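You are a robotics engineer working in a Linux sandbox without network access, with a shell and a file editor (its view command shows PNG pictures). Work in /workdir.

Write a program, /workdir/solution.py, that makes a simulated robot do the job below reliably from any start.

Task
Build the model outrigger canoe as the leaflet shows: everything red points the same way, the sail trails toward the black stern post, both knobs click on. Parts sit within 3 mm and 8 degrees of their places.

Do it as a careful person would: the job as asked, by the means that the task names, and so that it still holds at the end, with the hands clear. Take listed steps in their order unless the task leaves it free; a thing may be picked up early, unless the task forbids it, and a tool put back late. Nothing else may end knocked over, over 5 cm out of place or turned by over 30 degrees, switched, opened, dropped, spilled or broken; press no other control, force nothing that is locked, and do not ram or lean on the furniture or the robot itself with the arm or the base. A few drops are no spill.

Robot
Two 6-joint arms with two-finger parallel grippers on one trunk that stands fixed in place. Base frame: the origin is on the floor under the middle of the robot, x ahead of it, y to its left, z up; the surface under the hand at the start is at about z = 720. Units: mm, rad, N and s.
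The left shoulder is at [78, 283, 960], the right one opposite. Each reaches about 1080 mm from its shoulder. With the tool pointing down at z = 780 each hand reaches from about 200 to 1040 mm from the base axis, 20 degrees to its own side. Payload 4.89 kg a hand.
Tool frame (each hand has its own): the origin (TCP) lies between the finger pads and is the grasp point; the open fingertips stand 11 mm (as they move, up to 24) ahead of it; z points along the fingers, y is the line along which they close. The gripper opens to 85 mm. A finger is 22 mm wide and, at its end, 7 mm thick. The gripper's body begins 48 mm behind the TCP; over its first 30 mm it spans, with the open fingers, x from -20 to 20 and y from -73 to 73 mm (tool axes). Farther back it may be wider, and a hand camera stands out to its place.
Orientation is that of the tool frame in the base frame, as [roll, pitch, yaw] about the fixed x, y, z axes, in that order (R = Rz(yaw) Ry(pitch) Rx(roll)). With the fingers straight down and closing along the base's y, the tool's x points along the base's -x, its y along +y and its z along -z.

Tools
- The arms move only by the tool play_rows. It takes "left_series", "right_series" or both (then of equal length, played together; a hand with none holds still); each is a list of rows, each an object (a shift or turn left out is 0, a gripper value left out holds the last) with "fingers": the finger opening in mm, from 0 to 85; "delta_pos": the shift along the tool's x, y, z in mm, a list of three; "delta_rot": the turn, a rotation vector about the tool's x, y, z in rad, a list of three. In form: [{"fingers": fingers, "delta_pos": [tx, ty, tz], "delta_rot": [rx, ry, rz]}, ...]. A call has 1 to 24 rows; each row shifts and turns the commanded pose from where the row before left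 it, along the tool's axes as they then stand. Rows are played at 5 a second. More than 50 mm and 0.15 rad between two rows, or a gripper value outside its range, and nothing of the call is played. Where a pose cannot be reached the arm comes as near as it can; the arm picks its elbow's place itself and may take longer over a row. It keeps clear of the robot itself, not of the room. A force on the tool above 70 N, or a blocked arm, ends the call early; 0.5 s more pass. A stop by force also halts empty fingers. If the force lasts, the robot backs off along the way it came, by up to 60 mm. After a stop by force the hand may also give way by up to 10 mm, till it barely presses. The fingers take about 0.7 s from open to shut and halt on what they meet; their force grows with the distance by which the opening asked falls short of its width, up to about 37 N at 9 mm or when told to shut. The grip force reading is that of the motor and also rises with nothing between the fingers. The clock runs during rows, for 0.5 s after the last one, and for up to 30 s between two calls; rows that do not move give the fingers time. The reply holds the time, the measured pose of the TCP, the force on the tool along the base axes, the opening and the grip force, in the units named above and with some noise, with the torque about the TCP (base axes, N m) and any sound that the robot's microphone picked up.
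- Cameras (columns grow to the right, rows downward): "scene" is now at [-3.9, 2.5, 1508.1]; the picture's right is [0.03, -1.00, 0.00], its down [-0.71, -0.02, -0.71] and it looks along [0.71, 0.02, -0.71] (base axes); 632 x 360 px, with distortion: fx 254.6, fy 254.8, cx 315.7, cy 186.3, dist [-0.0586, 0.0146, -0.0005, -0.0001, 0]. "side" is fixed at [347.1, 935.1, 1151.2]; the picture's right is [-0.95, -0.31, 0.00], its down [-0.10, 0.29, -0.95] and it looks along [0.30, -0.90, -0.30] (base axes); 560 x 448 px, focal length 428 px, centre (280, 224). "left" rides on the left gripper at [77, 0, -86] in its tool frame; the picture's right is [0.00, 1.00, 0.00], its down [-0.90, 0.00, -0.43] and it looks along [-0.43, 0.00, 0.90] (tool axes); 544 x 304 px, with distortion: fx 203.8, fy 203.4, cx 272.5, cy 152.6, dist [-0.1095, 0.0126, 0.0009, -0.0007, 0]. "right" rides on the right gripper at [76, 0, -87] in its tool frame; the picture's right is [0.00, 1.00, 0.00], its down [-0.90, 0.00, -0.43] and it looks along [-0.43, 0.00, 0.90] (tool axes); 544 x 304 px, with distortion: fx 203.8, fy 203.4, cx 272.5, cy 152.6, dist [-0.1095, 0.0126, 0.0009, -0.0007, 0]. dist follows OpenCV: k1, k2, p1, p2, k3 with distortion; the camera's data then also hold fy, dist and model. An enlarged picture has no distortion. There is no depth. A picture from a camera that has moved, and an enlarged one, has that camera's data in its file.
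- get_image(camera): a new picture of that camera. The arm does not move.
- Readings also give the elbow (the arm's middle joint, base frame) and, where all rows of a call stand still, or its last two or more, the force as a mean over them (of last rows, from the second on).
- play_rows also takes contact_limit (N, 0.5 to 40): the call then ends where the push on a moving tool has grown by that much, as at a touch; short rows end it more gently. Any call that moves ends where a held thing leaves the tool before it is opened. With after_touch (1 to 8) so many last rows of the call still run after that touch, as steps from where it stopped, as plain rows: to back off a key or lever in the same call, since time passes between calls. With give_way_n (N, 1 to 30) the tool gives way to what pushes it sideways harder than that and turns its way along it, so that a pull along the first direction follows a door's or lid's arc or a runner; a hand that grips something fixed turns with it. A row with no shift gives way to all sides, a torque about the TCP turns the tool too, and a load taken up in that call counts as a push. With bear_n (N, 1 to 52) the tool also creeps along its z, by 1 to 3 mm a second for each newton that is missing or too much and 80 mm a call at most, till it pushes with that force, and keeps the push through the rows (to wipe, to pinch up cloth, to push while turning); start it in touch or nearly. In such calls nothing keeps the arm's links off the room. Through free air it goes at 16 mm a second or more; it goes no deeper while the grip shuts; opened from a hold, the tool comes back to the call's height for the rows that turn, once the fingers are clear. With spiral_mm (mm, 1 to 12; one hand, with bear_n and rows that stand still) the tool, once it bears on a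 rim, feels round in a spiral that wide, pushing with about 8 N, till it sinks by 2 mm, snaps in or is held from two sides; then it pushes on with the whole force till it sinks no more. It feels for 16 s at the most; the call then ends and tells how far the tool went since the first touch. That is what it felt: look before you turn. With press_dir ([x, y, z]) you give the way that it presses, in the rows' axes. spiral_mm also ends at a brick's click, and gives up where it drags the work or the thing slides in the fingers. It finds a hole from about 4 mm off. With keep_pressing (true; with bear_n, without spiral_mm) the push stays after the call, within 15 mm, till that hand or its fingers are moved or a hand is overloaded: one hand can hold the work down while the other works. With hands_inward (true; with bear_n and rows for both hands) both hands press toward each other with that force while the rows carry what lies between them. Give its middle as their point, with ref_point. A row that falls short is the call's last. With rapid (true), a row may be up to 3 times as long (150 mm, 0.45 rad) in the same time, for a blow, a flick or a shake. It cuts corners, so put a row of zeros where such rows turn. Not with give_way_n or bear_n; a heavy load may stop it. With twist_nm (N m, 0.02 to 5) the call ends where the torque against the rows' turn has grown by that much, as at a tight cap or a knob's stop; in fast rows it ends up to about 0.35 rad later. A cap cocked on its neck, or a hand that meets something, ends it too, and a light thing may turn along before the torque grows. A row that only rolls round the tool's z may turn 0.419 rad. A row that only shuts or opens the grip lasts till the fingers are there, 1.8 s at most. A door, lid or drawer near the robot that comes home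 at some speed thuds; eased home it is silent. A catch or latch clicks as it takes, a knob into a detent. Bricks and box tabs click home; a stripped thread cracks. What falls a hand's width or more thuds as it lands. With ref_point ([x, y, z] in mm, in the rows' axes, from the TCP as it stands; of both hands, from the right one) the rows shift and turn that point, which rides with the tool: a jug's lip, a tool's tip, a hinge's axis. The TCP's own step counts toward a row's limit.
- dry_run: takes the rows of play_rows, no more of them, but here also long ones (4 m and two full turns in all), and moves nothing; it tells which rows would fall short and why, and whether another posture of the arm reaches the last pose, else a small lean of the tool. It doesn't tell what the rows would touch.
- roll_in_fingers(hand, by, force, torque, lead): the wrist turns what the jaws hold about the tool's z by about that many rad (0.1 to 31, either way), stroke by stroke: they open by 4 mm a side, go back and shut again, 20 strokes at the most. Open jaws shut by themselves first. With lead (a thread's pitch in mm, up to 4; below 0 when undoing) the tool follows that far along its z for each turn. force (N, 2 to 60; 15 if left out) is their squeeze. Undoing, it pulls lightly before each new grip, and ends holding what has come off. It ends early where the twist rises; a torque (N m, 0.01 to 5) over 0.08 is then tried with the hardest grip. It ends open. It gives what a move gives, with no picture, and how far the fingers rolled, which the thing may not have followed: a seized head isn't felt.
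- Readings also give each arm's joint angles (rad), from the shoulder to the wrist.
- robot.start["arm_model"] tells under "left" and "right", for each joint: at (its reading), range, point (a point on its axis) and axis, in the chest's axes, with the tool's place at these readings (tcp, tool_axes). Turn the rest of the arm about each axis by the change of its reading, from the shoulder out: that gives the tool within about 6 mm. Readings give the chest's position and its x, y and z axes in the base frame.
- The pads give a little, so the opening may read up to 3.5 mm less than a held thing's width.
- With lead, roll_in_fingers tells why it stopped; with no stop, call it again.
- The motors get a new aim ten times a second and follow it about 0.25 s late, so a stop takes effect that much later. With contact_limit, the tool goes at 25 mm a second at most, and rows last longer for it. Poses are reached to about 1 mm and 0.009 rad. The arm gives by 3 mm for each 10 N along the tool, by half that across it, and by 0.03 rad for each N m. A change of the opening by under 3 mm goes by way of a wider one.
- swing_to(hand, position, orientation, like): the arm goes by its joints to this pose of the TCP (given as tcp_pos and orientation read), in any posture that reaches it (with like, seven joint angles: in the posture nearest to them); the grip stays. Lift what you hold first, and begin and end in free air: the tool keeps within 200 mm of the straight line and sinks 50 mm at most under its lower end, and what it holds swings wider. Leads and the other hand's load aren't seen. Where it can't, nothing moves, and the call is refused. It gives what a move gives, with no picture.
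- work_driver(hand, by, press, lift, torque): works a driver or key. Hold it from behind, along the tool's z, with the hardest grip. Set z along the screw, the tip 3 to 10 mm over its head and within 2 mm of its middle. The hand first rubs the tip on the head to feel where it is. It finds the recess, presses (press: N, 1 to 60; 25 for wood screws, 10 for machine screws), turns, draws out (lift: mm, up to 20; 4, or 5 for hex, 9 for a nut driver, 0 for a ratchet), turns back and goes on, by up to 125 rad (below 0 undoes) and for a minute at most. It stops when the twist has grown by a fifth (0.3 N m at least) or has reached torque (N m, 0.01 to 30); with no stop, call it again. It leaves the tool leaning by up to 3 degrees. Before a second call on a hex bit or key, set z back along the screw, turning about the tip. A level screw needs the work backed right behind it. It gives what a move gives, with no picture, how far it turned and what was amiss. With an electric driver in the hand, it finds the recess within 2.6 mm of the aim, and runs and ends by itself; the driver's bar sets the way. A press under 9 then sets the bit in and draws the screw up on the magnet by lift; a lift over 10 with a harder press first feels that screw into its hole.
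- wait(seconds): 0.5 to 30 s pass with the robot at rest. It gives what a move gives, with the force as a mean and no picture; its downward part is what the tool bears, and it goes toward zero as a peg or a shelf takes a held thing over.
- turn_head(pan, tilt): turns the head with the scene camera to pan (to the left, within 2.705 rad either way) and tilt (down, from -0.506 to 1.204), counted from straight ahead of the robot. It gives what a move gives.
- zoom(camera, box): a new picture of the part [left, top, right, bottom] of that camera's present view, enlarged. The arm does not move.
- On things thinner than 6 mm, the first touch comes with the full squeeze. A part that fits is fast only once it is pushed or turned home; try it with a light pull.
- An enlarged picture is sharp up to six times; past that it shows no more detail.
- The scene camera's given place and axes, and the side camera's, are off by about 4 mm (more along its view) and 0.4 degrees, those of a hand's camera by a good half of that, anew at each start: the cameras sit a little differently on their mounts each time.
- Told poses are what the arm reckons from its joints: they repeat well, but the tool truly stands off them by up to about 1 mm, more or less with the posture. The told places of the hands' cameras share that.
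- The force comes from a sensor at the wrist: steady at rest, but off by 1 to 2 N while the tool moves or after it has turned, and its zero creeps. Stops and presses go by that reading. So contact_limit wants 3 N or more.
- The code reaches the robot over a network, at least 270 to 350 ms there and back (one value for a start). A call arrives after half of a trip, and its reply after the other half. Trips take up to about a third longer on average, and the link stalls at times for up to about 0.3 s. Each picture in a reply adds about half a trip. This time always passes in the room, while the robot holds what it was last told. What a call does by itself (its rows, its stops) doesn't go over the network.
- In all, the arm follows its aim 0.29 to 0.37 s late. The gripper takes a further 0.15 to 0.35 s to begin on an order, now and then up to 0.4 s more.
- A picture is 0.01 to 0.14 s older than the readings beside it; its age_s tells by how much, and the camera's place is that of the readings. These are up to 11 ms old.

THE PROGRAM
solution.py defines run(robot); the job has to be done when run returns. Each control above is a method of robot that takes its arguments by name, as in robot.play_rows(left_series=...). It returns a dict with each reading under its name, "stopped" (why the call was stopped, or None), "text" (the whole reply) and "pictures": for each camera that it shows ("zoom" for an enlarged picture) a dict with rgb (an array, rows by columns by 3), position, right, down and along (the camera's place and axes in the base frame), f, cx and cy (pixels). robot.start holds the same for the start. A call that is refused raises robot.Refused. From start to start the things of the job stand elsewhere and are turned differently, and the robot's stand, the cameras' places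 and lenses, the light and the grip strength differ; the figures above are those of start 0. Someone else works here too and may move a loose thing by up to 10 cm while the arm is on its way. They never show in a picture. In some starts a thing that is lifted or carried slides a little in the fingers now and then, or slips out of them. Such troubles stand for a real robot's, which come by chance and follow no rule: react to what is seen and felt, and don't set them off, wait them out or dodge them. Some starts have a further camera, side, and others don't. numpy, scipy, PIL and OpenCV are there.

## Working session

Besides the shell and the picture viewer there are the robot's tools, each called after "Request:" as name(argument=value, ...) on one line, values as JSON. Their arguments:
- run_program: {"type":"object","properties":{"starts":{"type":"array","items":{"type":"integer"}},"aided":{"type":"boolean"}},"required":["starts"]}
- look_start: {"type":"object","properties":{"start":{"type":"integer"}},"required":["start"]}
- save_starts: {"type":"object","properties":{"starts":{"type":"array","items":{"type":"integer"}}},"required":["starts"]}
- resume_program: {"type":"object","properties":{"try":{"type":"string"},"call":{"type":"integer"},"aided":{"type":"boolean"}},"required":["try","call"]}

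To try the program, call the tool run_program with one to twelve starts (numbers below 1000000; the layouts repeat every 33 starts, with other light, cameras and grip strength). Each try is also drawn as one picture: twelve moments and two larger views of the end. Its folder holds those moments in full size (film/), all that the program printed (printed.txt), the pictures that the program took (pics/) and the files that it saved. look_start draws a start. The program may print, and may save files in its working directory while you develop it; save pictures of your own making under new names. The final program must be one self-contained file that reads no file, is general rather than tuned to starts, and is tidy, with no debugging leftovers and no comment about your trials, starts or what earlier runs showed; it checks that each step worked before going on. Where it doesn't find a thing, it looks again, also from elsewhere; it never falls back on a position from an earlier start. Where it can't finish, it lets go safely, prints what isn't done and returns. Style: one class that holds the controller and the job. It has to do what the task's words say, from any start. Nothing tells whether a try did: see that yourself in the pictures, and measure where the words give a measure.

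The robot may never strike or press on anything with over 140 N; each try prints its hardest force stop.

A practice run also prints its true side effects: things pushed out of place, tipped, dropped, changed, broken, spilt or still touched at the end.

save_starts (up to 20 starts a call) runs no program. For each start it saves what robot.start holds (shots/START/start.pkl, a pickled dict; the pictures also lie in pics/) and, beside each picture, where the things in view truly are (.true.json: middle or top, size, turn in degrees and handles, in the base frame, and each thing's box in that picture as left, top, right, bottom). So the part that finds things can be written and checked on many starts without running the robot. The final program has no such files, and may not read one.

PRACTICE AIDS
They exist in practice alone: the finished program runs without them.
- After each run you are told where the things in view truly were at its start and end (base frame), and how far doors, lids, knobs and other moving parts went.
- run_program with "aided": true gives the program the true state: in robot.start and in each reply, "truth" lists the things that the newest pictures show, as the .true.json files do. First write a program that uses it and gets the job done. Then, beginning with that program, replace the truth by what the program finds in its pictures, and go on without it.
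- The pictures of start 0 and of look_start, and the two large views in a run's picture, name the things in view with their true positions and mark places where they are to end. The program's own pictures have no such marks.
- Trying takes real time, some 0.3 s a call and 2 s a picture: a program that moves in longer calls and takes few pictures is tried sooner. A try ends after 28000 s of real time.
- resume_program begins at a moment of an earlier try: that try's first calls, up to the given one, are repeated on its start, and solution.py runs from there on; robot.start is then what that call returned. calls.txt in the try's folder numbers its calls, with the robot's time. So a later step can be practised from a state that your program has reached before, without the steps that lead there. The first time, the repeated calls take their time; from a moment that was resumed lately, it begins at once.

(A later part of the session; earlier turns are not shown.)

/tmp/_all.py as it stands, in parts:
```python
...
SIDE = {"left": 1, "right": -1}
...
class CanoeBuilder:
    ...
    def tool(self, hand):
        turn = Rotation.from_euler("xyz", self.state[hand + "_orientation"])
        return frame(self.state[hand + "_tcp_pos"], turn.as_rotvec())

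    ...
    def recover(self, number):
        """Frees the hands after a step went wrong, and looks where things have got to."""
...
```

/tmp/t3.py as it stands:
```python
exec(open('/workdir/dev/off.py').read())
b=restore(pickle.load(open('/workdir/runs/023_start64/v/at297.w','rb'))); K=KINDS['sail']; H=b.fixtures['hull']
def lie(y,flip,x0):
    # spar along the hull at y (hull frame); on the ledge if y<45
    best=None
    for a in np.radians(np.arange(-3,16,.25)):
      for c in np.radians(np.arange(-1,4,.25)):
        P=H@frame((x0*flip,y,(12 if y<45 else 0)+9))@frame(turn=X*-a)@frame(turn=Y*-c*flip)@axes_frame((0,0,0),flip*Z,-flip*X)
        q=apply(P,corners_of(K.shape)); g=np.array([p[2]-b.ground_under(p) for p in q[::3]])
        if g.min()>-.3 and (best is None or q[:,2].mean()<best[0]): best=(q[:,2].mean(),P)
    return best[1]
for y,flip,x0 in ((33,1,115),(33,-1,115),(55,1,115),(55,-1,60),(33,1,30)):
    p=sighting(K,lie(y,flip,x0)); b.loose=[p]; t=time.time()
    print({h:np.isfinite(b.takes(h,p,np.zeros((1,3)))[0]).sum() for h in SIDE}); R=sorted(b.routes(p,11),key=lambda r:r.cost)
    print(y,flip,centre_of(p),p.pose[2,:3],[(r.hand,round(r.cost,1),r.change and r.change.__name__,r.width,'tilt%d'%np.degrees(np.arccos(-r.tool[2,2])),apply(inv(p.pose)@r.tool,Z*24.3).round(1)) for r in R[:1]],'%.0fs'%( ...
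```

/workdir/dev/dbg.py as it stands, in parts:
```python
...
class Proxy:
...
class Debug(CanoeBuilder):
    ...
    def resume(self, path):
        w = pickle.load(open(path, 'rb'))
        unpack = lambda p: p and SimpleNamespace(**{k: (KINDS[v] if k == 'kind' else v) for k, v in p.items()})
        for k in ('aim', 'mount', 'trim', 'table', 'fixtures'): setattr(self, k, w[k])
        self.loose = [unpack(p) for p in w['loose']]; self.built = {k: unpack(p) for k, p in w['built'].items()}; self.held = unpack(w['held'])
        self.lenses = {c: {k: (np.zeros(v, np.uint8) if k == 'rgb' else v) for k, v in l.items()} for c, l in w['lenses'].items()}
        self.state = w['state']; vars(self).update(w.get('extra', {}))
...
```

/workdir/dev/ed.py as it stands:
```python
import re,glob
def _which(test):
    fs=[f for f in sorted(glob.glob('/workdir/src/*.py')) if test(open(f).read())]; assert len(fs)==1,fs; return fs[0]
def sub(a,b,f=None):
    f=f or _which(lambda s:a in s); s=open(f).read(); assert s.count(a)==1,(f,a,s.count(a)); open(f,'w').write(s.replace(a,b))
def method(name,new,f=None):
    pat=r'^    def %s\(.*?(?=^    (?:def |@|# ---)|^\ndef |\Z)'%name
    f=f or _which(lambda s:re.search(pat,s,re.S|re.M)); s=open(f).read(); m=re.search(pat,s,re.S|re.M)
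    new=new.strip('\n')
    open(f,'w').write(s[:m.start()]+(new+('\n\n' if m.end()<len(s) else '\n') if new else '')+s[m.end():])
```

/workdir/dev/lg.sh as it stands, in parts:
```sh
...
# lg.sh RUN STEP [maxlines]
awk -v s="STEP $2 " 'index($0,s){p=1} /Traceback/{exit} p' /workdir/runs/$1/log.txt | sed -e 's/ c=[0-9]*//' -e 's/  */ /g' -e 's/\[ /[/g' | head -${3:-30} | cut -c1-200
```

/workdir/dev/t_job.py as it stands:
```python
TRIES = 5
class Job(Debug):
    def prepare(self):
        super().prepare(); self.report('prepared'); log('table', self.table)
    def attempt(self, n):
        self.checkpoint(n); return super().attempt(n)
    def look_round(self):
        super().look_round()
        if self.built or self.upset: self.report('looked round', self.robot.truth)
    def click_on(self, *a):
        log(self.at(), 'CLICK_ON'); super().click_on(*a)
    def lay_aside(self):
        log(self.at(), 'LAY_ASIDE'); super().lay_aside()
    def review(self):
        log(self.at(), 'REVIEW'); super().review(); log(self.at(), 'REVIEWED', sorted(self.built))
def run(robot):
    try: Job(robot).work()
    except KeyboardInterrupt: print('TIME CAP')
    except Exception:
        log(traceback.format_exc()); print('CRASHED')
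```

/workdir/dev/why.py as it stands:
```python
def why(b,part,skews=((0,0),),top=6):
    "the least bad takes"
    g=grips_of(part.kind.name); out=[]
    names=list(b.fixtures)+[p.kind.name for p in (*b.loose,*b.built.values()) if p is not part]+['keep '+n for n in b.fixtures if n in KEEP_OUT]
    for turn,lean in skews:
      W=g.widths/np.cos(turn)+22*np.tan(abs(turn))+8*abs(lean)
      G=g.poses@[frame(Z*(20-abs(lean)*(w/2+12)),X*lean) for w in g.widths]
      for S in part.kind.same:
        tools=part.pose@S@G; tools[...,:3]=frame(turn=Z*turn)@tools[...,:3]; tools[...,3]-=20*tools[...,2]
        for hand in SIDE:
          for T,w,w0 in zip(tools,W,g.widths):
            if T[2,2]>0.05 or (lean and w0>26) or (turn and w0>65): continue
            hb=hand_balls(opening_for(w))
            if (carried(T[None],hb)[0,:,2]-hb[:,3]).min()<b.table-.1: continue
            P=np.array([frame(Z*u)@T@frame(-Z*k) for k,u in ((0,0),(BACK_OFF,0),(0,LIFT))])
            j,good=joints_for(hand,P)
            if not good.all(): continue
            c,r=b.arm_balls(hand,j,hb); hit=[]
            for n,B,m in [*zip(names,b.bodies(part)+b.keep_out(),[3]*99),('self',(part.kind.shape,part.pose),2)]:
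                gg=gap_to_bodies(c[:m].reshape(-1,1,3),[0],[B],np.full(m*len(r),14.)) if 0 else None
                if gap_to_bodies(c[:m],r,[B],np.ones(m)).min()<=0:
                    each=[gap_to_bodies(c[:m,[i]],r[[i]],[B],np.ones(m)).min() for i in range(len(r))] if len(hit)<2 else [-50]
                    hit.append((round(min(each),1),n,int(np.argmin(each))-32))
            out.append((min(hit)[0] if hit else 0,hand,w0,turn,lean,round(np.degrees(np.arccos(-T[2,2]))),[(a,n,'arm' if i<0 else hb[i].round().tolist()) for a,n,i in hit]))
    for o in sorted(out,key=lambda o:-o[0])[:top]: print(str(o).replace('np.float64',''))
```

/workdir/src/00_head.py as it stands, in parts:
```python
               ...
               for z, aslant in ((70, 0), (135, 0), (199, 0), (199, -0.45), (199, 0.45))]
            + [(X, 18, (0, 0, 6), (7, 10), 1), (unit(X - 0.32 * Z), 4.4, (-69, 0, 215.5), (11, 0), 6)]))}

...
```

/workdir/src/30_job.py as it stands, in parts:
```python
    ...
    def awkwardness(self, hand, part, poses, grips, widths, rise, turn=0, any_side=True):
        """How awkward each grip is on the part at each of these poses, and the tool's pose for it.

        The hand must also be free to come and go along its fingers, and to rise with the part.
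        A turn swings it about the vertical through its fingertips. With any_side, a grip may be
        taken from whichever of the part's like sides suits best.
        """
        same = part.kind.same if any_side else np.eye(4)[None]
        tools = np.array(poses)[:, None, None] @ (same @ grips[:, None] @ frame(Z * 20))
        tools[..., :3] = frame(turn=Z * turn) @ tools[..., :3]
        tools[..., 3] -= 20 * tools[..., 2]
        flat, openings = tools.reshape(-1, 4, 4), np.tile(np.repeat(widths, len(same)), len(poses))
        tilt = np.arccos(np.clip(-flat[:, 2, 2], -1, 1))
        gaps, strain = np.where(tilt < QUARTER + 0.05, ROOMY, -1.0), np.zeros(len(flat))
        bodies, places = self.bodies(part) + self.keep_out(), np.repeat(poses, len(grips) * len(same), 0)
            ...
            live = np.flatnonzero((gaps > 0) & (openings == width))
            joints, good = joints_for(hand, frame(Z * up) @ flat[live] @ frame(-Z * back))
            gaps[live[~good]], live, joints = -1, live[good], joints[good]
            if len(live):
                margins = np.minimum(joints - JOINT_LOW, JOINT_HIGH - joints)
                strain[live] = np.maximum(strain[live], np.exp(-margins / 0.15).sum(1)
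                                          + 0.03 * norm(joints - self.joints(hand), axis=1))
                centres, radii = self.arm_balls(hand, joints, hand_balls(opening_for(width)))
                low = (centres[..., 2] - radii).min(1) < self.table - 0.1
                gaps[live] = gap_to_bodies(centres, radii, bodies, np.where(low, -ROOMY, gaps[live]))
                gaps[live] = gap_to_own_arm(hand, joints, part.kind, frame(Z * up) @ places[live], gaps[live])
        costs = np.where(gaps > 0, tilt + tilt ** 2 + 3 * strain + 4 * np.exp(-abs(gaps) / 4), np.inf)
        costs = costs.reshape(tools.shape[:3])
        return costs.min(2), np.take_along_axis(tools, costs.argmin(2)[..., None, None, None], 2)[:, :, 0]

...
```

```bash
cd /workdir && cat > /tmp/e.py <<'E'
exec(open('/workdir/dev/ed.py').read())
sub('''.min(1) < self.table - 0.1
''','''.min(1) < self.table - (1.5 if width < 5 else 0.1)
''')
sub('''        The hand must also be free to come and go along its fingers, and to rise with the part.
        A turn swings it about the vertical through its fingertips. With any_side, a grip may be
        taken from whichever of the part's like sides suits best.
''','''        The hand must also be free to come and go along its fingers, and to rise with the part; only
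        for the thinnest hold may it graze the table. A turn swings it about the vertical through its
        fingertips. With any_side, a grip is taken from whichever of the part's like sides suits best.
''')
E
python3 /tmp/e.py; OMP_NUM_THREADS=1 python3 /tmp/t3.py | sed 's/np.float64//g;s/np.int64//g'; cat dev/build.py
```

```text
{'left': (4), 'right': (0)}
33 1 [806.5  118.7  731.18] [ 0.18  0.98 -0.03] [('left', (21.4), 'hand_over', (4.4), 'tilt13', array([-69. ,   0.6, 215.6]))] 1s
{'left': (0), 'right': (4)}
33 -1 [806.51 120.11 731.18] [ 0.18 -0.98 -0.03] [('right', (22.0), 'hand_over', (4.4), 'tilt13', array([-69. ,  -0.6, 215.6]))] 0s
{'left': (6), 'right': (0)}
55 1 [829.53 118.65 725.28] [ 0.05  1.   -0.02] [('left', (20.2), 'hand_over', (4.4), 'tilt2', array([-69. ,  -0.9, 215.5]))] 0s
{'left': (0), 'right': (6)}
55 -1 [829.34  65.01 725.28] [ 0.05 -1.   -0.02] [('right', (20.5), 'hand_over', (4.4), 'tilt2', array([-69. ,   0.9, 215.5]))] 1s
{'left': (0), 'right': (0)}
33 1 [806.8  203.69 731.03] [ 0.17  0.99 -0.03] [('left', (29.6), 'hand_over', (4.4), 'tilt5', array([-69.4,   0.6, 215.4]))] 5s
"python3 dev/build.py [extra.py ...]  -> solution.py (no argument: the clean program, hooks stripped)"
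import glob,sys,re
src=''.join(open(f).read() for f in sorted(glob.glob('/workdir/src/*.py')))
if len(sys.argv)==1: src=re.sub(r'^ *self\.(trace_\w+\(.*|last = found)\n','',src,flags=re.M)
for f in sys.argv[1:]: src+='\n\n'+open(f).read()
compile(src,'solution.py','exec')
open('/workdir/solution.py','w').write(src)
print(len(src.splitlines()),'lines')
```

```bash
cd /workdir && sed -i 's/(-69, 0, 215.5), (11, 0), 6)/(-69, 0, 215.5), (2, 0), 6)/' src/00_head.py && OMP_NUM_THREADS=1 python3 /tmp/t3.py | sed 's/np.float64//g;s/np.int64//g' | grep -v "^{"; cat dev/t_res.py; cat > /tmp/t_fall.py <<'E'
class Job(Job):
    def prepare(self):
        state, aim = self.state, self.aim
        self.resume('/workdir/runs/023_start31/v/at360.w')
        self.state, self.aim, self.loose, self.held, self.trail = state, aim, [], None, []
        self.recover(11)
E
python3 dev/build.py dev/dbg.py dev/t_job.py /tmp/t_fall.py; sed -n 399,401p runs/022_start31/calls.txt
```

```text
33 1 [806.5  118.7  731.18] [ 0.18  0.98 -0.03] [('left', (21.5), 'hand_over', (4.4), 'tilt29', array([-71.4,   4.2, 207.9]))] 1s
33 -1 [806.51 120.11 731.18] [ 0.18 -0.98 -0.03] [('right', (21.9), 'hand_over', (4.4), 'tilt29', array([-71.4,  -4.2, 207.9]))] 1s
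55 1 [829.53 118.65 725.28] [ 0.05  1.   -0.02] [('left', (20.2), 'hand_over', (4.4), 'tilt2', array([-69. ,  -0.9, 215.5]))] 0s
55 -1 [829.34  65.01 725.28] [ 0.05 -1.   -0.02] [('right', (20.3), 'hand_over', (4.4), 'tilt10', array([-71.3,  -0.4, 208.3]))] 1s
33 1 [806.8  203.69 731.03] [ 0.17  0.99 -0.03] [('left', (29.6), 'hand_over', (4.4), 'tilt5', array([-69.4,   0.6, 215.4]))] 4s
def run(robot):
    def away(path):
        if 'time_s' not in robot.start:
            f = os.path.dirname(path) + '/%03d.pkl' % int(os.path.basename(path)[2:-2])
            if not os.path.exists(f): return 1e9
            a, z = pickle.load(open(f, 'rb'))['pic'], robot.start['pictures']['zoom']
            return norm(np.subtract(a['position'], z['position'])) + abs(a['f'] - z['f']) + abs(a['cx'] - z['cx'])
        s = pickle.load(open(path, 'rb'))['state']
        return sum(norm(np.subtract(s[h + '_tcp_pos'], robot.start[h + '_tcp_pos'])) + 50 * norm(np.subtract(s[h + '_joint angles'], robot.start[h + '_joint angles'])) for h in SIDE) + abs(s['time_s'] - robot.start['time_s'])
    path, LAST = min(RESUME, key=lambda r: away(r[0])) if len(RESUME) > 1 else RESUME[0]
    b = Job.__new__(Job); b.robot = Proxy(robot); b.random = np.random.default_rng(0); os.makedirs('v', exist_ok=True)
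    b.resume(path); tried = []; log(path)
    try:
        while (n := b.next_step()) is not None and n <= LAST and tried.count(n) < 3:
            tried.append(n); b.attempt(n)
        for hand in SIDE: b.succeeds(b.park, hand)
    except KeyboardInterrupt: print('TIME CAP')
    except Exception:
        log(traceback.format_exc()); print('CRASHED')
2171 lines
399 960.4 s play_rows
400 961.8 s turn_head
401 962.1 s get_image
```

```bash
cd /workdir && sed -i 's/(-69, 0, 215.5), (2, 0), 6)/(-69, 0, 215.5), (11, 0.4), 6)/' src/00_head.py && OMP_NUM_THREADS=1 python3 /tmp/t3.py | sed 's/np.float64//g;s/np.int64//g' | grep -v "^{"; python3 dev/build.py dev/dbg.py dev/t_job.py /tmp/t_fall.py
```

```text
33 1 [806.5  118.7  731.18] [ 0.18  0.98 -0.03] [('left', (21.4), 'hand_over', (4.4), 'tilt13', array([-69. ,   0.6, 215.6]))] 1s
33 -1 [806.51 120.11 731.18] [ 0.18 -0.98 -0.03] [('right', (22.0), 'hand_over', (4.4), 'tilt13', array([-69. ,  -0.6, 215.6]))] 0s
55 1 [829.53 118.65 725.28] [ 0.05  1.   -0.02] [('left', (20.3), 'hand_over', (4.4), 'tilt2', array([-69. ,  -1.4, 215.5]))] 0s
55 -1 [829.34  65.01 725.28] [ 0.05 -1.   -0.02] [('right', (20.6), 'hand_over', (4.4), 'tilt2', array([-69. ,   1.4, 215.5]))] 0s
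33 1 [806.8  203.69 731.03] [ 0.17  0.99 -0.03] [('left', (29.6), 'hand_over', (4.4), 'tilt5', array([-69.4,   0.1, 215.4]))] 4s
2171 lines
```

Request:
resume_program(try="022_start31", call=399, aided=true)

```text
start 31: the program ran to its end; ended at 961 s after 0 calls; force stops 0; side effects: none; picture: runs/024_start31/film.png
truly, at the start (base frame, mm): outrigger float middle [701.0, -259.0, 731.0], turned 173.0 degrees; strut middle [1002.0, 381.0, 743.0], turned -156.0 degrees; boom middle [588.0, -180.0, 725.0], turned -95.0 degrees; strut middle [820.0, 299.0, 743.0], turned -163.0 degrees; boom middle [817.0, 3.0, 725.0], turned -169.0 degrees; canoe seat middle [827.0, -120.0, 724.0], turned 108.0 degrees; prow board middle [458.0, 362.0, 726.0], turned -139.0 degrees; stern post middle [796.0, 430.0, 779.0], turned -89.0 degrees; mast middle [685.0, 442.0, 777.0], turned -89.0 degrees; sail middle [855.0, 449.0, 855.0], turned -89.0 degrees; boom knob middle [587.0, -117.0, 728.0], turned -25.0 degrees; boom knob middle [899.0, -167.0, 728.0], turned 23.0 degrees; parts block middle [745.0, 444.0, 746.0], turned -89.0 degrees; canoe hull middle [685.0, 120.0, 764.0], turned -90.0 degrees; green coral middle [609.0, -367.0, 749.0], turned -90.0 degrees; purple coral middle [663.0, -368.0, 757.0], turned -90.0 degrees
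truly, at the end (base frame, mm): outrigger float middle [616.0, 106.0, 755.0], turned -90.0 degrees; strut middle [615.0, 196.0, 777.0], turned -172.0 degrees; boom middle [673.0, 196.0, 793.0], turned -90.0 degrees; strut middle [616.0, 56.0, 777.0], turned 169.0 degrees; boom middle [674.0, 56.0, 793.0], turned 90.0 degrees; canoe seat middle [730.0, 152.0, 792.0], turned 90.0 degrees; prow board middle [732.0, -47.0, 798.0], turned -89.0 degrees; stern post middle [730.0, 291.0, 825.0], turned -90.0 degrees; mast middle [729.0, 101.0, 817.0], turned -135.0 degrees; sail middle [800.0, 129.0, 732.0], turned -179.0 degrees; boom knob middle [730.0, 197.0, 807.0], turned 76.0 degrees; boom knob middle [731.0, 57.0, 807.0], turned -84.0 degrees; ballast weight middle [590.0, -515.0, 728.0], turned -90.0 degrees; pink coral middle [609.0, -423.0, 753.0], turned -90.0 degrees; top knob middle [690.0, -515.0, 737.0], turned -90.0 degrees; yellow coral middle [663.0, -423.0, 761.0], turned -40.0 degrees
CRASHED
```

```bash
cd /workdir && tail -5 runs/024_start31/log.txt; cat > /tmp/t_fall.py <<'E'
class Job(Job):
    def __init__(self, robot):
        self.robot = Proxy(robot); self.random = np.random.default_rng(0); os.makedirs('v', exist_ok=True)
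        self.resume('/workdir/runs/023_start31/v/at360.w')
        self.state = robot.start
        self.aim, self.loose, self.held, self.trail = {h: self.tool(h) for h in SIDE}, [], None, []
    def prepare(self):
        self.recover(11)
E
python3 dev/build.py dev/dbg.py dev/t_job.py /tmp/t_fall.py
```

```text
  File "solution.py", line 544, in __init__
    self.mount = {hand: inv(self.tool(hand)) @ self.told_pose(self.lenses[hand]) for hand in SIDE}
                                                              ~~~~~~~~~~~^^^^^^
KeyError: 'left'

2173 lines
```

Request:
resume_program(try="022_start31", call=399, aided=true)

```text
start 31: the program ran to its end; ended at 1436 s after 151 calls; force stops 0; side effects: none; picture: runs/025_start31/film.png
truly, at the start (base frame, mm): outrigger float middle [701.0, -259.0, 731.0], turned 173.0 degrees; strut middle [1002.0, 381.0, 743.0], turned -156.0 degrees; boom middle [588.0, -180.0, 725.0], turned -95.0 degrees; strut middle [820.0, 299.0, 743.0], turned -163.0 degrees; boom middle [817.0, 3.0, 725.0], turned -169.0 degrees; canoe seat middle [827.0, -120.0, 724.0], turned 108.0 degrees; prow board middle [458.0, 362.0, 726.0], turned -139.0 degrees; stern post middle [796.0, 430.0, 779.0], turned -89.0 degrees; mast middle [685.0, 442.0, 777.0], turned -89.0 degrees; sail middle [855.0, 449.0, 855.0], turned -89.0 degrees; boom knob middle [587.0, -117.0, 728.0], turned -25.0 degrees; boom knob middle [899.0, -167.0, 728.0], turned 23.0 degrees; parts block middle [745.0, 444.0, 746.0], turned -89.0 degrees; canoe hull middle [685.0, 120.0, 764.0], turned -90.0 degrees; green coral middle [609.0, -367.0, 749.0], turned -90.0 degrees; purple coral middle [663.0, -368.0, 757.0], turned -90.0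 degrees
truly, at the end (base frame, mm): outrigger float middle [616.0, 106.0, 755.0], turned -90.0 degrees; strut middle [615.0, 196.0, 777.0], turned -172.0 degrees; boom middle [673.0, 196.0, 793.0], turned -90.0 degrees; strut middle [616.0, 56.0, 777.0], turned 169.0 degrees; boom middle [674.0, 56.0, 793.0], turned 90.0 degrees; canoe seat middle [731.0, 153.0, 792.0], turned 91.0 degrees; prow board middle [732.0, -47.0, 798.0], turned -89.0 degrees; stern post middle [730.0, 291.0, 825.0], turned -90.0 degrees; mast middle [730.0, 103.0, 817.0], turned -136.0 degrees; sail middle [730.0, 154.0, 947.0], turned -90.0 degrees; boom knob middle [730.0, 197.0, 807.0], turned 76.0 degrees; boom knob middle [731.0, 57.0, 807.0], turned -84.0 degrees; ballast weight middle [590.0, -515.0, 728.0], turned -90.0 degrees; pink coral middle [609.0, -423.0, 753.0], turned -90.0 degrees; top knob middle [690.0, -515.0, 737.0], turned -90.0 degrees; yellow coral middle [663.0, -423.0, 761.0], turned -40.0 degrees
the sail is not in its place
the canoe is built
```

```bash
cd /workdir; grep -v "fixture\|^    [a-z]* \[" runs/025_start31/log.txt | awk '/REVIEW$/{r=1} /REVIEWED/{r=0} !r' | sed -e 's/ c=[0-9]*//' -e 's/  */ /g' -e 's/\[ /[/g' | cut -c1-200 | head -50
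```

```text
[10] t=962 cpu=11 looked round missing ['sail']
[20] t=979 cpu=22 looked round missing ['sail']
[26 t=1008] EXAMINED sail wide [735. 93. 745.] merits ['0.38', '-0.05'] at [799.3 129.7 733. ] up [0.2 1. -0. ] err [-0.7 0.7 1. ] yaw -179 tilt 92
[32 t=1029] EXAMINED sail close [799. 130. 733.] merits ['0.50', '0.50'] at [799.7 130. 732. ] up [0.2 1. -0. ] err [-0.3 1. -0. ] yaw -179 tilt 92
[39 t=1056] REVIEWED [0, 1, 2, 3, 4, 5, 6, 7, 8, 9, 10]
[39 t=1056] STEP 11 sail
[46 t=1099] EXAMINED sail close [800. 130. 732.] merits ['0.50', '0.50'] at [799.6 130.5 731.6] up [0.2 1. -0. ] err [-0.4 1.5 -0.4] yaw -179 tilt 92
[52 t=1143] EXAMINED sail close [800. 131. 732.] merits ['0.60', '0.60'] at [799.9 129.6 731.8] up [0.2 1. -0. ] err [-0.1 0.6 -0.2] yaw -179 tilt 92
[58 t=1185] EXAMINED sail close [800. 130. 732.] merits ['0.57', '0.57'] at [800.1 130. 732. ] up [0.2 1. -0. ] err [0.1 1. 0. ] yaw -179 tilt 92
[64 t=1224] EXAMINED sail close [800. 130. 732.] merits ['0.53', '0.53'] at [799.6 130.1 732.4] up [0.2 1. -0. ] err [-0.4 1.1 0.4] yaw -179 tilt 92
[67 t=1241] PICK sail left cost 21.5 hand_over w 4.4 tilt 14 at [799.7 131.4 732.3] b 0.60 err [-0.3 2.4 0.3]
[70 t=1248] grasped left w 4.8 miss [0.6,0.3,-0.3] [0.3,-0.3,-0.1]° F [0.1, -0.5, 0.1]
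[78 t=1270] hand [0.7,-0.6,2.0] [-0.8,-1.0,-0.1]° s0.68 w 4.8 err0 [-3. -0. 0.5] err [-2.2 0.3 -0.9] yaw -90 tilt 89 | hull [0.0,0.0,0.0] s0.76
[81 t=1278] grasped right w 17.2 miss [-0.7,0.7,-0.3] [-0.4,0.1,-0.3]° F [-0.7, 0.5, 1.5]
 mast [-0.9,-1.7,0.0] [0.9,-0.6,0.0]° s0.72 err [0.1 -0.3 -0.7] across s0.75
[88 t=1293] hand [-0.3,0.3,0.6] [3.6,0.5,-2.0]° s0.77 w 17.2 err0 [1.3 0.4 1.2] err [-0.8 0. 0.9] yaw -85 tilt 1 | hull [-0.4,-0.3,-0.5] s0.62
 off [0.7,2.4,41.5] [-0.3,0.5,4.0]° F [-0.2, 0.1, 0.5]
 mast [-0.5,-0.9,0.0] [0.5,-0.3,0.0]° s0.68 err [0.4 0. 0.2] across s0.75
[94 t=1305] hand [0.1,0.0,0.3] [0.3,0.1,-0.1]° s0.77 w 17.2 err0 [-0.1 0.1 1.3] err [-0.3 0.1 1.3] yaw -89 tilt 0 | hull [-0.5,-0.1,-0.6] s0.63
 off [-0.6,0.1,1.1] [0.0,0.2,0.1]° F [-0.1, 0.5, 2.2]
[97 t=1311] VERIFY True [-0.3,-1.3,-0.1] [1.4,-1.0,0.7]° b 0.63 seen 0.06 goal-truth [3.4 -1.4 0.7] yaw -89 tilt 5 | hull [0.2,0.0,-0.3] s0.61
[100 t=1321] VERIFY True [0.0,-1.7,0.1] [-0.6,-0.4,2.4]° b 0.26 seen 1.00 goal-truth [2.7 -0.2 0.7] yaw -89 tilt 5 | hull [-1.3,-0.7,-0.3] s0.66
[102 t=1324] VERIFY True [-0.5,-0.9,-0.8] [0.8,-0.2,1.0]° b 0.55 seen 0.99 goal-truth [3.2 -0. 0.7] yaw -89 tilt 5 | hull [-0.1,0.4,-0.3] s0.69
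[102 t=1324] TROUBLE the sail is not in its place ['build', 'insert', 'verify']
[112] t=1337 cpu=185 looked round missing []
[117 t=1354] REVIEWED [0, 1, 2, 3, 4, 5, 6, 7, 8, 9, 10]
[117 t=1354] STEP 11 sail
[122 t=1370] PICK sail right cost 4.8 None w 18.0 tilt 34 at [726.2 154.1 947.4] b 0.70 err [-0.8 0.1 0.4]
[125 t=1377] grasped right w 17.9 miss [0.4,0.2,0.3] [0.0,0.2,0.1]° F [-0.0, -0.6, 0.5]
 mast [-3.1,-1.4,0.0] [0.7,-1.7,0.0]° s0.65 err [-0.2 0.3 -0.5] across s0.74
[131 t=1384] hand [-0.3,0.2,0.5] [0.1,-0.3,0.1]° s0.72 w 17.9 err0 [-0.1 1. -0.3] err [-0.1 1. -0.3] yaw -90 tilt 0 | hull [-0.8,-0.7,-0.2] s0.65
 off [3.4,2.6,42.3] [-0.1,0.1,-0.3]° F [-0.1, -0.5, 0.5]
 mast [-2.2,-0.6,0.0] [0.3,-1.1,0.0]° s0.65 err [-0. 0.2 0.3] across s0.76
[136 t=1395] hand [-0.2,0.2,0.3] [0.0,-0.1,0.5]° s0.75 w 17.9 err0 [-0.6 1.3 -0.4] err [0.2 1.4 -0.5] yaw -90 tilt 1 | hull [-0.3,-0.3,-0.5] s0.64
 off [-0.5,0.1,0.1] [-0.1,0.5,-0.7]° F [0.2, -0.1, 1.9]
[139 t=1400] VERIFY True [-0.9,-0.5,-0.4] [0.2,-1.0,0.1]° b 0.70 seen 0.31 goal-truth [-0.4 -0.8 0.7] yaw -90 tilt 5 | hull [-0.2,-0.1,-0.4] s0.68
[142 t=1410] VERIFY True [0.0,0.6,0.0] [0.5,-0.2,0.3]° b 0.52 seen 1.00 goal-truth [-0.6 -0.4 0.7] yaw -90 tilt 5 | hull [-0.4,-0.3,-0.3] s0.67
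[144 t=1414] VERIFY True [-0.3,-0.5,-0.3] [0.4,-0.3,-0.3]° b 0.72 seen 0.98 goal-truth [0.6 0.1 0.7] yaw -90 tilt 5 | hull [-0.5,1.1,-0.3] s0.69
[150 t=1429] REVIEWED [0, 1, 2, 3, 4, 5, 6, 7, 8, 9, 10, 11]
```

```bash
cd /workdir && ls src dev dev/keep && wc -l src/* && cat src/22_examine.py
```

```text
dev:
base0.py
bias.py
build.py
clue.py
conf.py
cover.py
cover2.py
cover3.py
dbg.py
defl.py
drops.py
ed.py
exam.py
exam2.py
geo.py
held.py
keep
kin0.py
lay.py
lg.sh
mont.py
off.py
ov.py
pecks.py
plan_test.py
pp.py
rect.py
replay.py
res.sh
rests.py
sails.py
sails2.py
see.py
t_drop.py
t_fine.py
t_job.py
t_res.py
t_slip.py
t_survey.py
tune.py
two.sh
tx.py
why.py

dev/keep:
clean_022.py
src_022

src:
00_head.py
10_robot.py
20_vision.py
21_find.py
22_examine.py
30_job.py
   533 src/00_head.py
   187 src/10_robot.py
   169 src/20_vision.py
   399 src/21_find.py
   118 src/22_examine.py
   620 src/30_job.py
  2026 total

    def colour_clues(self, view):
        """At every other pixel: how far off the known things are, and what speaks for each colour."""
        rows, columns = np.mgrid[:view.size[1]:2, :view.size[0]:2]
        depth, colour, _ = (found.reshape(*rows.shape, -1) for found in self.trace(
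            view, np.c_[columns.ravel(), rows.ravel()].astype(float), self.bodies() + view.blinds))
        votes, (light, yellow, red) = self.votes(view)[::2, ::2], cv2.split(view.tint[::2, ::2])
        warmth = np.minimum(yellow + red, np.median(yellow + red) + 0.15)
        brush = np.ones((int(20 * self.detail_of(view)) | 1,) * 2)
        blacker = cv2.morphologyEx(cv2.medianBlur(light + 3 * warmth, 5), cv2.MORPH_BLACKHAT, brush)
        signs = 2 * np.dstack([votes @ LOOKS_LIKE, ramp(blacker, 0.4, 0.8) * votes[..., 3]]) - 1
        expected = (colour == np.arange(PALE, PAD)) | (colour == PAD) | (colour == PAPER)
        return view, depth[..., 0], np.where(expected, np.minimum(signs, 0), signs)

    def colour_merit(self, clues, points, colours):
        """How far the clues bear out that there is something of these colours at these points."""
        merit = -1.0 * (points[..., 2] < self.table)
        for view, depth, signs in clues:
            pixels = np.clip(self.project(view, points) + 1, 0, view.size - 1).astype(int) // 2
            row, column = pixels[..., 1], pixels[..., 0]
            shown = norm(points - view.pose[:3, 3], axis=-1) < depth[row, column] + 2
            shown &= self.in_picture(view, points)
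            merit += np.where(shown, signs[row, column, colours - 1], -0.2) / len(clues)
        return merit

    def guess_poses(self, clues, kind, rest, spots):
        """Unlike poses in which a part best suits the clues: near one of its rests or, without one, anyhow."""
        (marks, colours), random = marks_of(kind.name), self.random
        turns, up = Rotation.from_quat(random.normal(size=(3000, 4))).as_matrix(), np.zeros(3)
        if rest is not None:
            turns = Rotation.from_rotvec(Z * random.uniform(-HALF, HALF, (3000, 1))).as_matrix() @ rest[:3, :3]
            up = rest[2, :3]
        shifts = random.choice(spots, 3000) - np.einsum("nij,nj->ni", turns, random.choice(marks, 3000))
        for play, keep, brood in ((0, 60, 1), (8, 30, 40), (6, 20, 60), (4, 16, 80), (2.5, 16, 80), (1.5, 16, 80)):
            steps = play * random.normal(size=(len(turns), brood, 6)) * np.linspace(0, 1, brood)[:, None]
            swings = Rotation.from_rotvec(steps[..., 3:].reshape(-1, 3) / (20 + norm(marks, axis=1).max()))
            turns = swings.as_matrix() @ np.repeat(turns, brood, 0)
            shifts = (shifts[:, None] + steps[..., :3]).reshape(-1, 3)
            merit = self.colour_merit(clues, marks @ turns.transpose(0, 2, 1) + shifts[:, None], colours)
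            merit = (merit.mean(1) + 0.2 * turns[:, 2] @ up).reshape(-1, brood)
            best = (merit.argmax(1) + brood * np.arange(len(merit)))[np.argsort(-merit.max(1))[:keep]]
            turns, shifts = turns[best], shifts[best]
        points = marks @ turns.transpose(0, 2, 1) + shifts[:, None]
        repeated = np.tril(norm(points - points[:, None], axis=3).max(2) < 4, -1).any(1)
        return [axes_frame(shift, *turn.T[1:]) @ frame(-middle_of(kind.shape))
                for turn, shift in zip(turns[~repeated], shifts[~repeated])][:6]

    def settle(self, kind, pose):
        """The pose in which a part lies flat on its support, if it nearly does."""
        middle = apply(pose, middle_of(kind.shape))
        ground = (*middle[:2], self.ground_under(middle))
        flat = [axes_frame(ground, (pose @ inv(rest @ same))[:3, 1], Z) @ rest @ same
                for rest, same in product(kind.rests, kind.same)]
        moves = [norm(apply(other - pose, corners_of(kind.shape)), axis=1).max() for other in flat]
        return flat[np.argmin(moves)] if min(moves) < 3.5 else pose

    def best_pose(self, views, clues, kind, guesses):
        """Fits a part from each guess. Edges that are found speak for a pose, the others against it."""
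        (marks, colours), others, poses, figures = marks_of(kind.name), self.bodies(), [], []
        spread = np.repeat((1, 1 / min(40, norm(marks, axis=1).max())), 3)
        for pose in guesses:
            for play in (3.5, 1.5):
                pose = self.fit(views, kind.shape, pose, play * spread, others).pose
            checks = [self.check(view, kind.shape, pose, (1, 1, 0.1, 1e-3, 1e-3, 1e-3), others) for view in views]
            poses.append(pose)
            figures.append((sum((found.belief - 0.35) * found.count for found in checks),
                            sum(found.count for found in checks) + 1,
                            self.colour_merit(clues, apply(pose, marks + middle_of(kind.shape)), colours).mean()))
        edges, counts, colour = np.transpose(figures)
        merits = edges / counts.max() + 0.3 * colour
        self.trace_recognise(kind, list(zip(merits, poses)))
        return merits.max(), poses[merits.argmax()]

    def recognise(self, views, kind, point, radius, guesses):
        """How well, and in what pose near a point, several views show a part."""
        clues, (marks, colours) = [self.colour_clues(view) for view in views], marks_of(kind.name)
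        spots = self.random.uniform((-1, -1, 0), 1, (60000, 3)) * (radius, radius, 90) + (*point[:2], self.table)
        chance = np.exp(9 * self.colour_merit(clues, spots, np.bincount(colours).argmax()))
        spots = self.random.choice(spots, 3000, p=chance / chance.sum())
        guesses = sum((self.guess_poses(clues, kind, rest, spots) for rest in (*kind.rests, None)), guesses)
        middle = frame(middle_of(kind.shape))
        rivals = self.best_pose(views, clues, kind, guesses)[1] @ middle @ SQUARE_TURNS
        ups = np.concatenate([rest[2, :3] @ kind.same[:, :3, :3] for rest in kind.rests])
        merits = self.colour_merit(clues, carried(rivals, marks), colours).mean(1)
        merits += 0.3 * (rivals[:, 2, :3] @ ups.T).max(1)
        return self.best_pose(views, clues, kind, rivals[merits > merits.max() - 0.2] @ inv(middle))

    def find_on_peg(self, views, kind, place):
        """Adds a part that these views show at about this place, wholly or partly down; a sail may trail any way."""
        clues, (marks, colours) = [self.colour_clues(view) for view in views], marks_of(kind.name)
        poses = [place @ frame(Z * share * kind.depth) @ spin @ sag_of(kind)
                 for share in (0, 0.6) for spin in spins(16 if kind.name == "sail" else 1)]
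        fits = [self.fit(views, kind.shape, pose, (4, 4, 6, 0.07, 0.07, 0.15), self.bodies(), pose) for pose in poses]
        found = max(fits, key=lambda found: found.support + 0.3 * self.colour_merit(
            clues, apply(found.pose, marks + middle_of(kind.shape)), colours).mean())
        self.last = found
        if found.support > 0.4:
            self.loose.append(sighting(kind, found.pose, plain=kind.name == "sail" and len(views) > 1))

    def examine(self, kind, place, part=None):
        """Looks from three sides for a part that may lie in any way: near a place, or where it was seen."""
        corners, points = corners_of(kind.shape), ring(place, 140)
        if part:
            points = apply(part.pose, corners)
            points += 20 * unit(points - place)
        radius, views = norm(points - place, axis=1).max(), []
        for _ in range(3):
            views.append(self.look(self.peer(place, 140 + 0.7 * radius, part, views), points, 1.0))
        self.forget(part)
        if part and kind.name == "sail" and part.pose[2, 2] > 0.95:
            return self.find_on_peg(views, kind, frame(part.pose[:3, 3] - Z * 5))
        trusted = [other for name in KINDS for other in self.candidates(name) if other.belief > SURE]
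        doubtful, self.loose = [other for other in self.loose if id(other) not in map(id, trusted)], trusted
        merit, pose = self.recognise(views, kind, place, radius, [part.pose] if part else [])
        confirmed = part and part.belief > 0.65 and norm(apply(pose - part.pose, corners), axis=1).max() < 5
        if merit > (0 if confirmed else 0.24 if part else 0.12):
            self.loose.append(sighting(kind, self.settle(kind, pose), 0.6, plain=bool(part)))
        self.loose += [other for other in doubtful if self.is_vacant(other.kind, frame(Z * 3) @ other.pose)]
```

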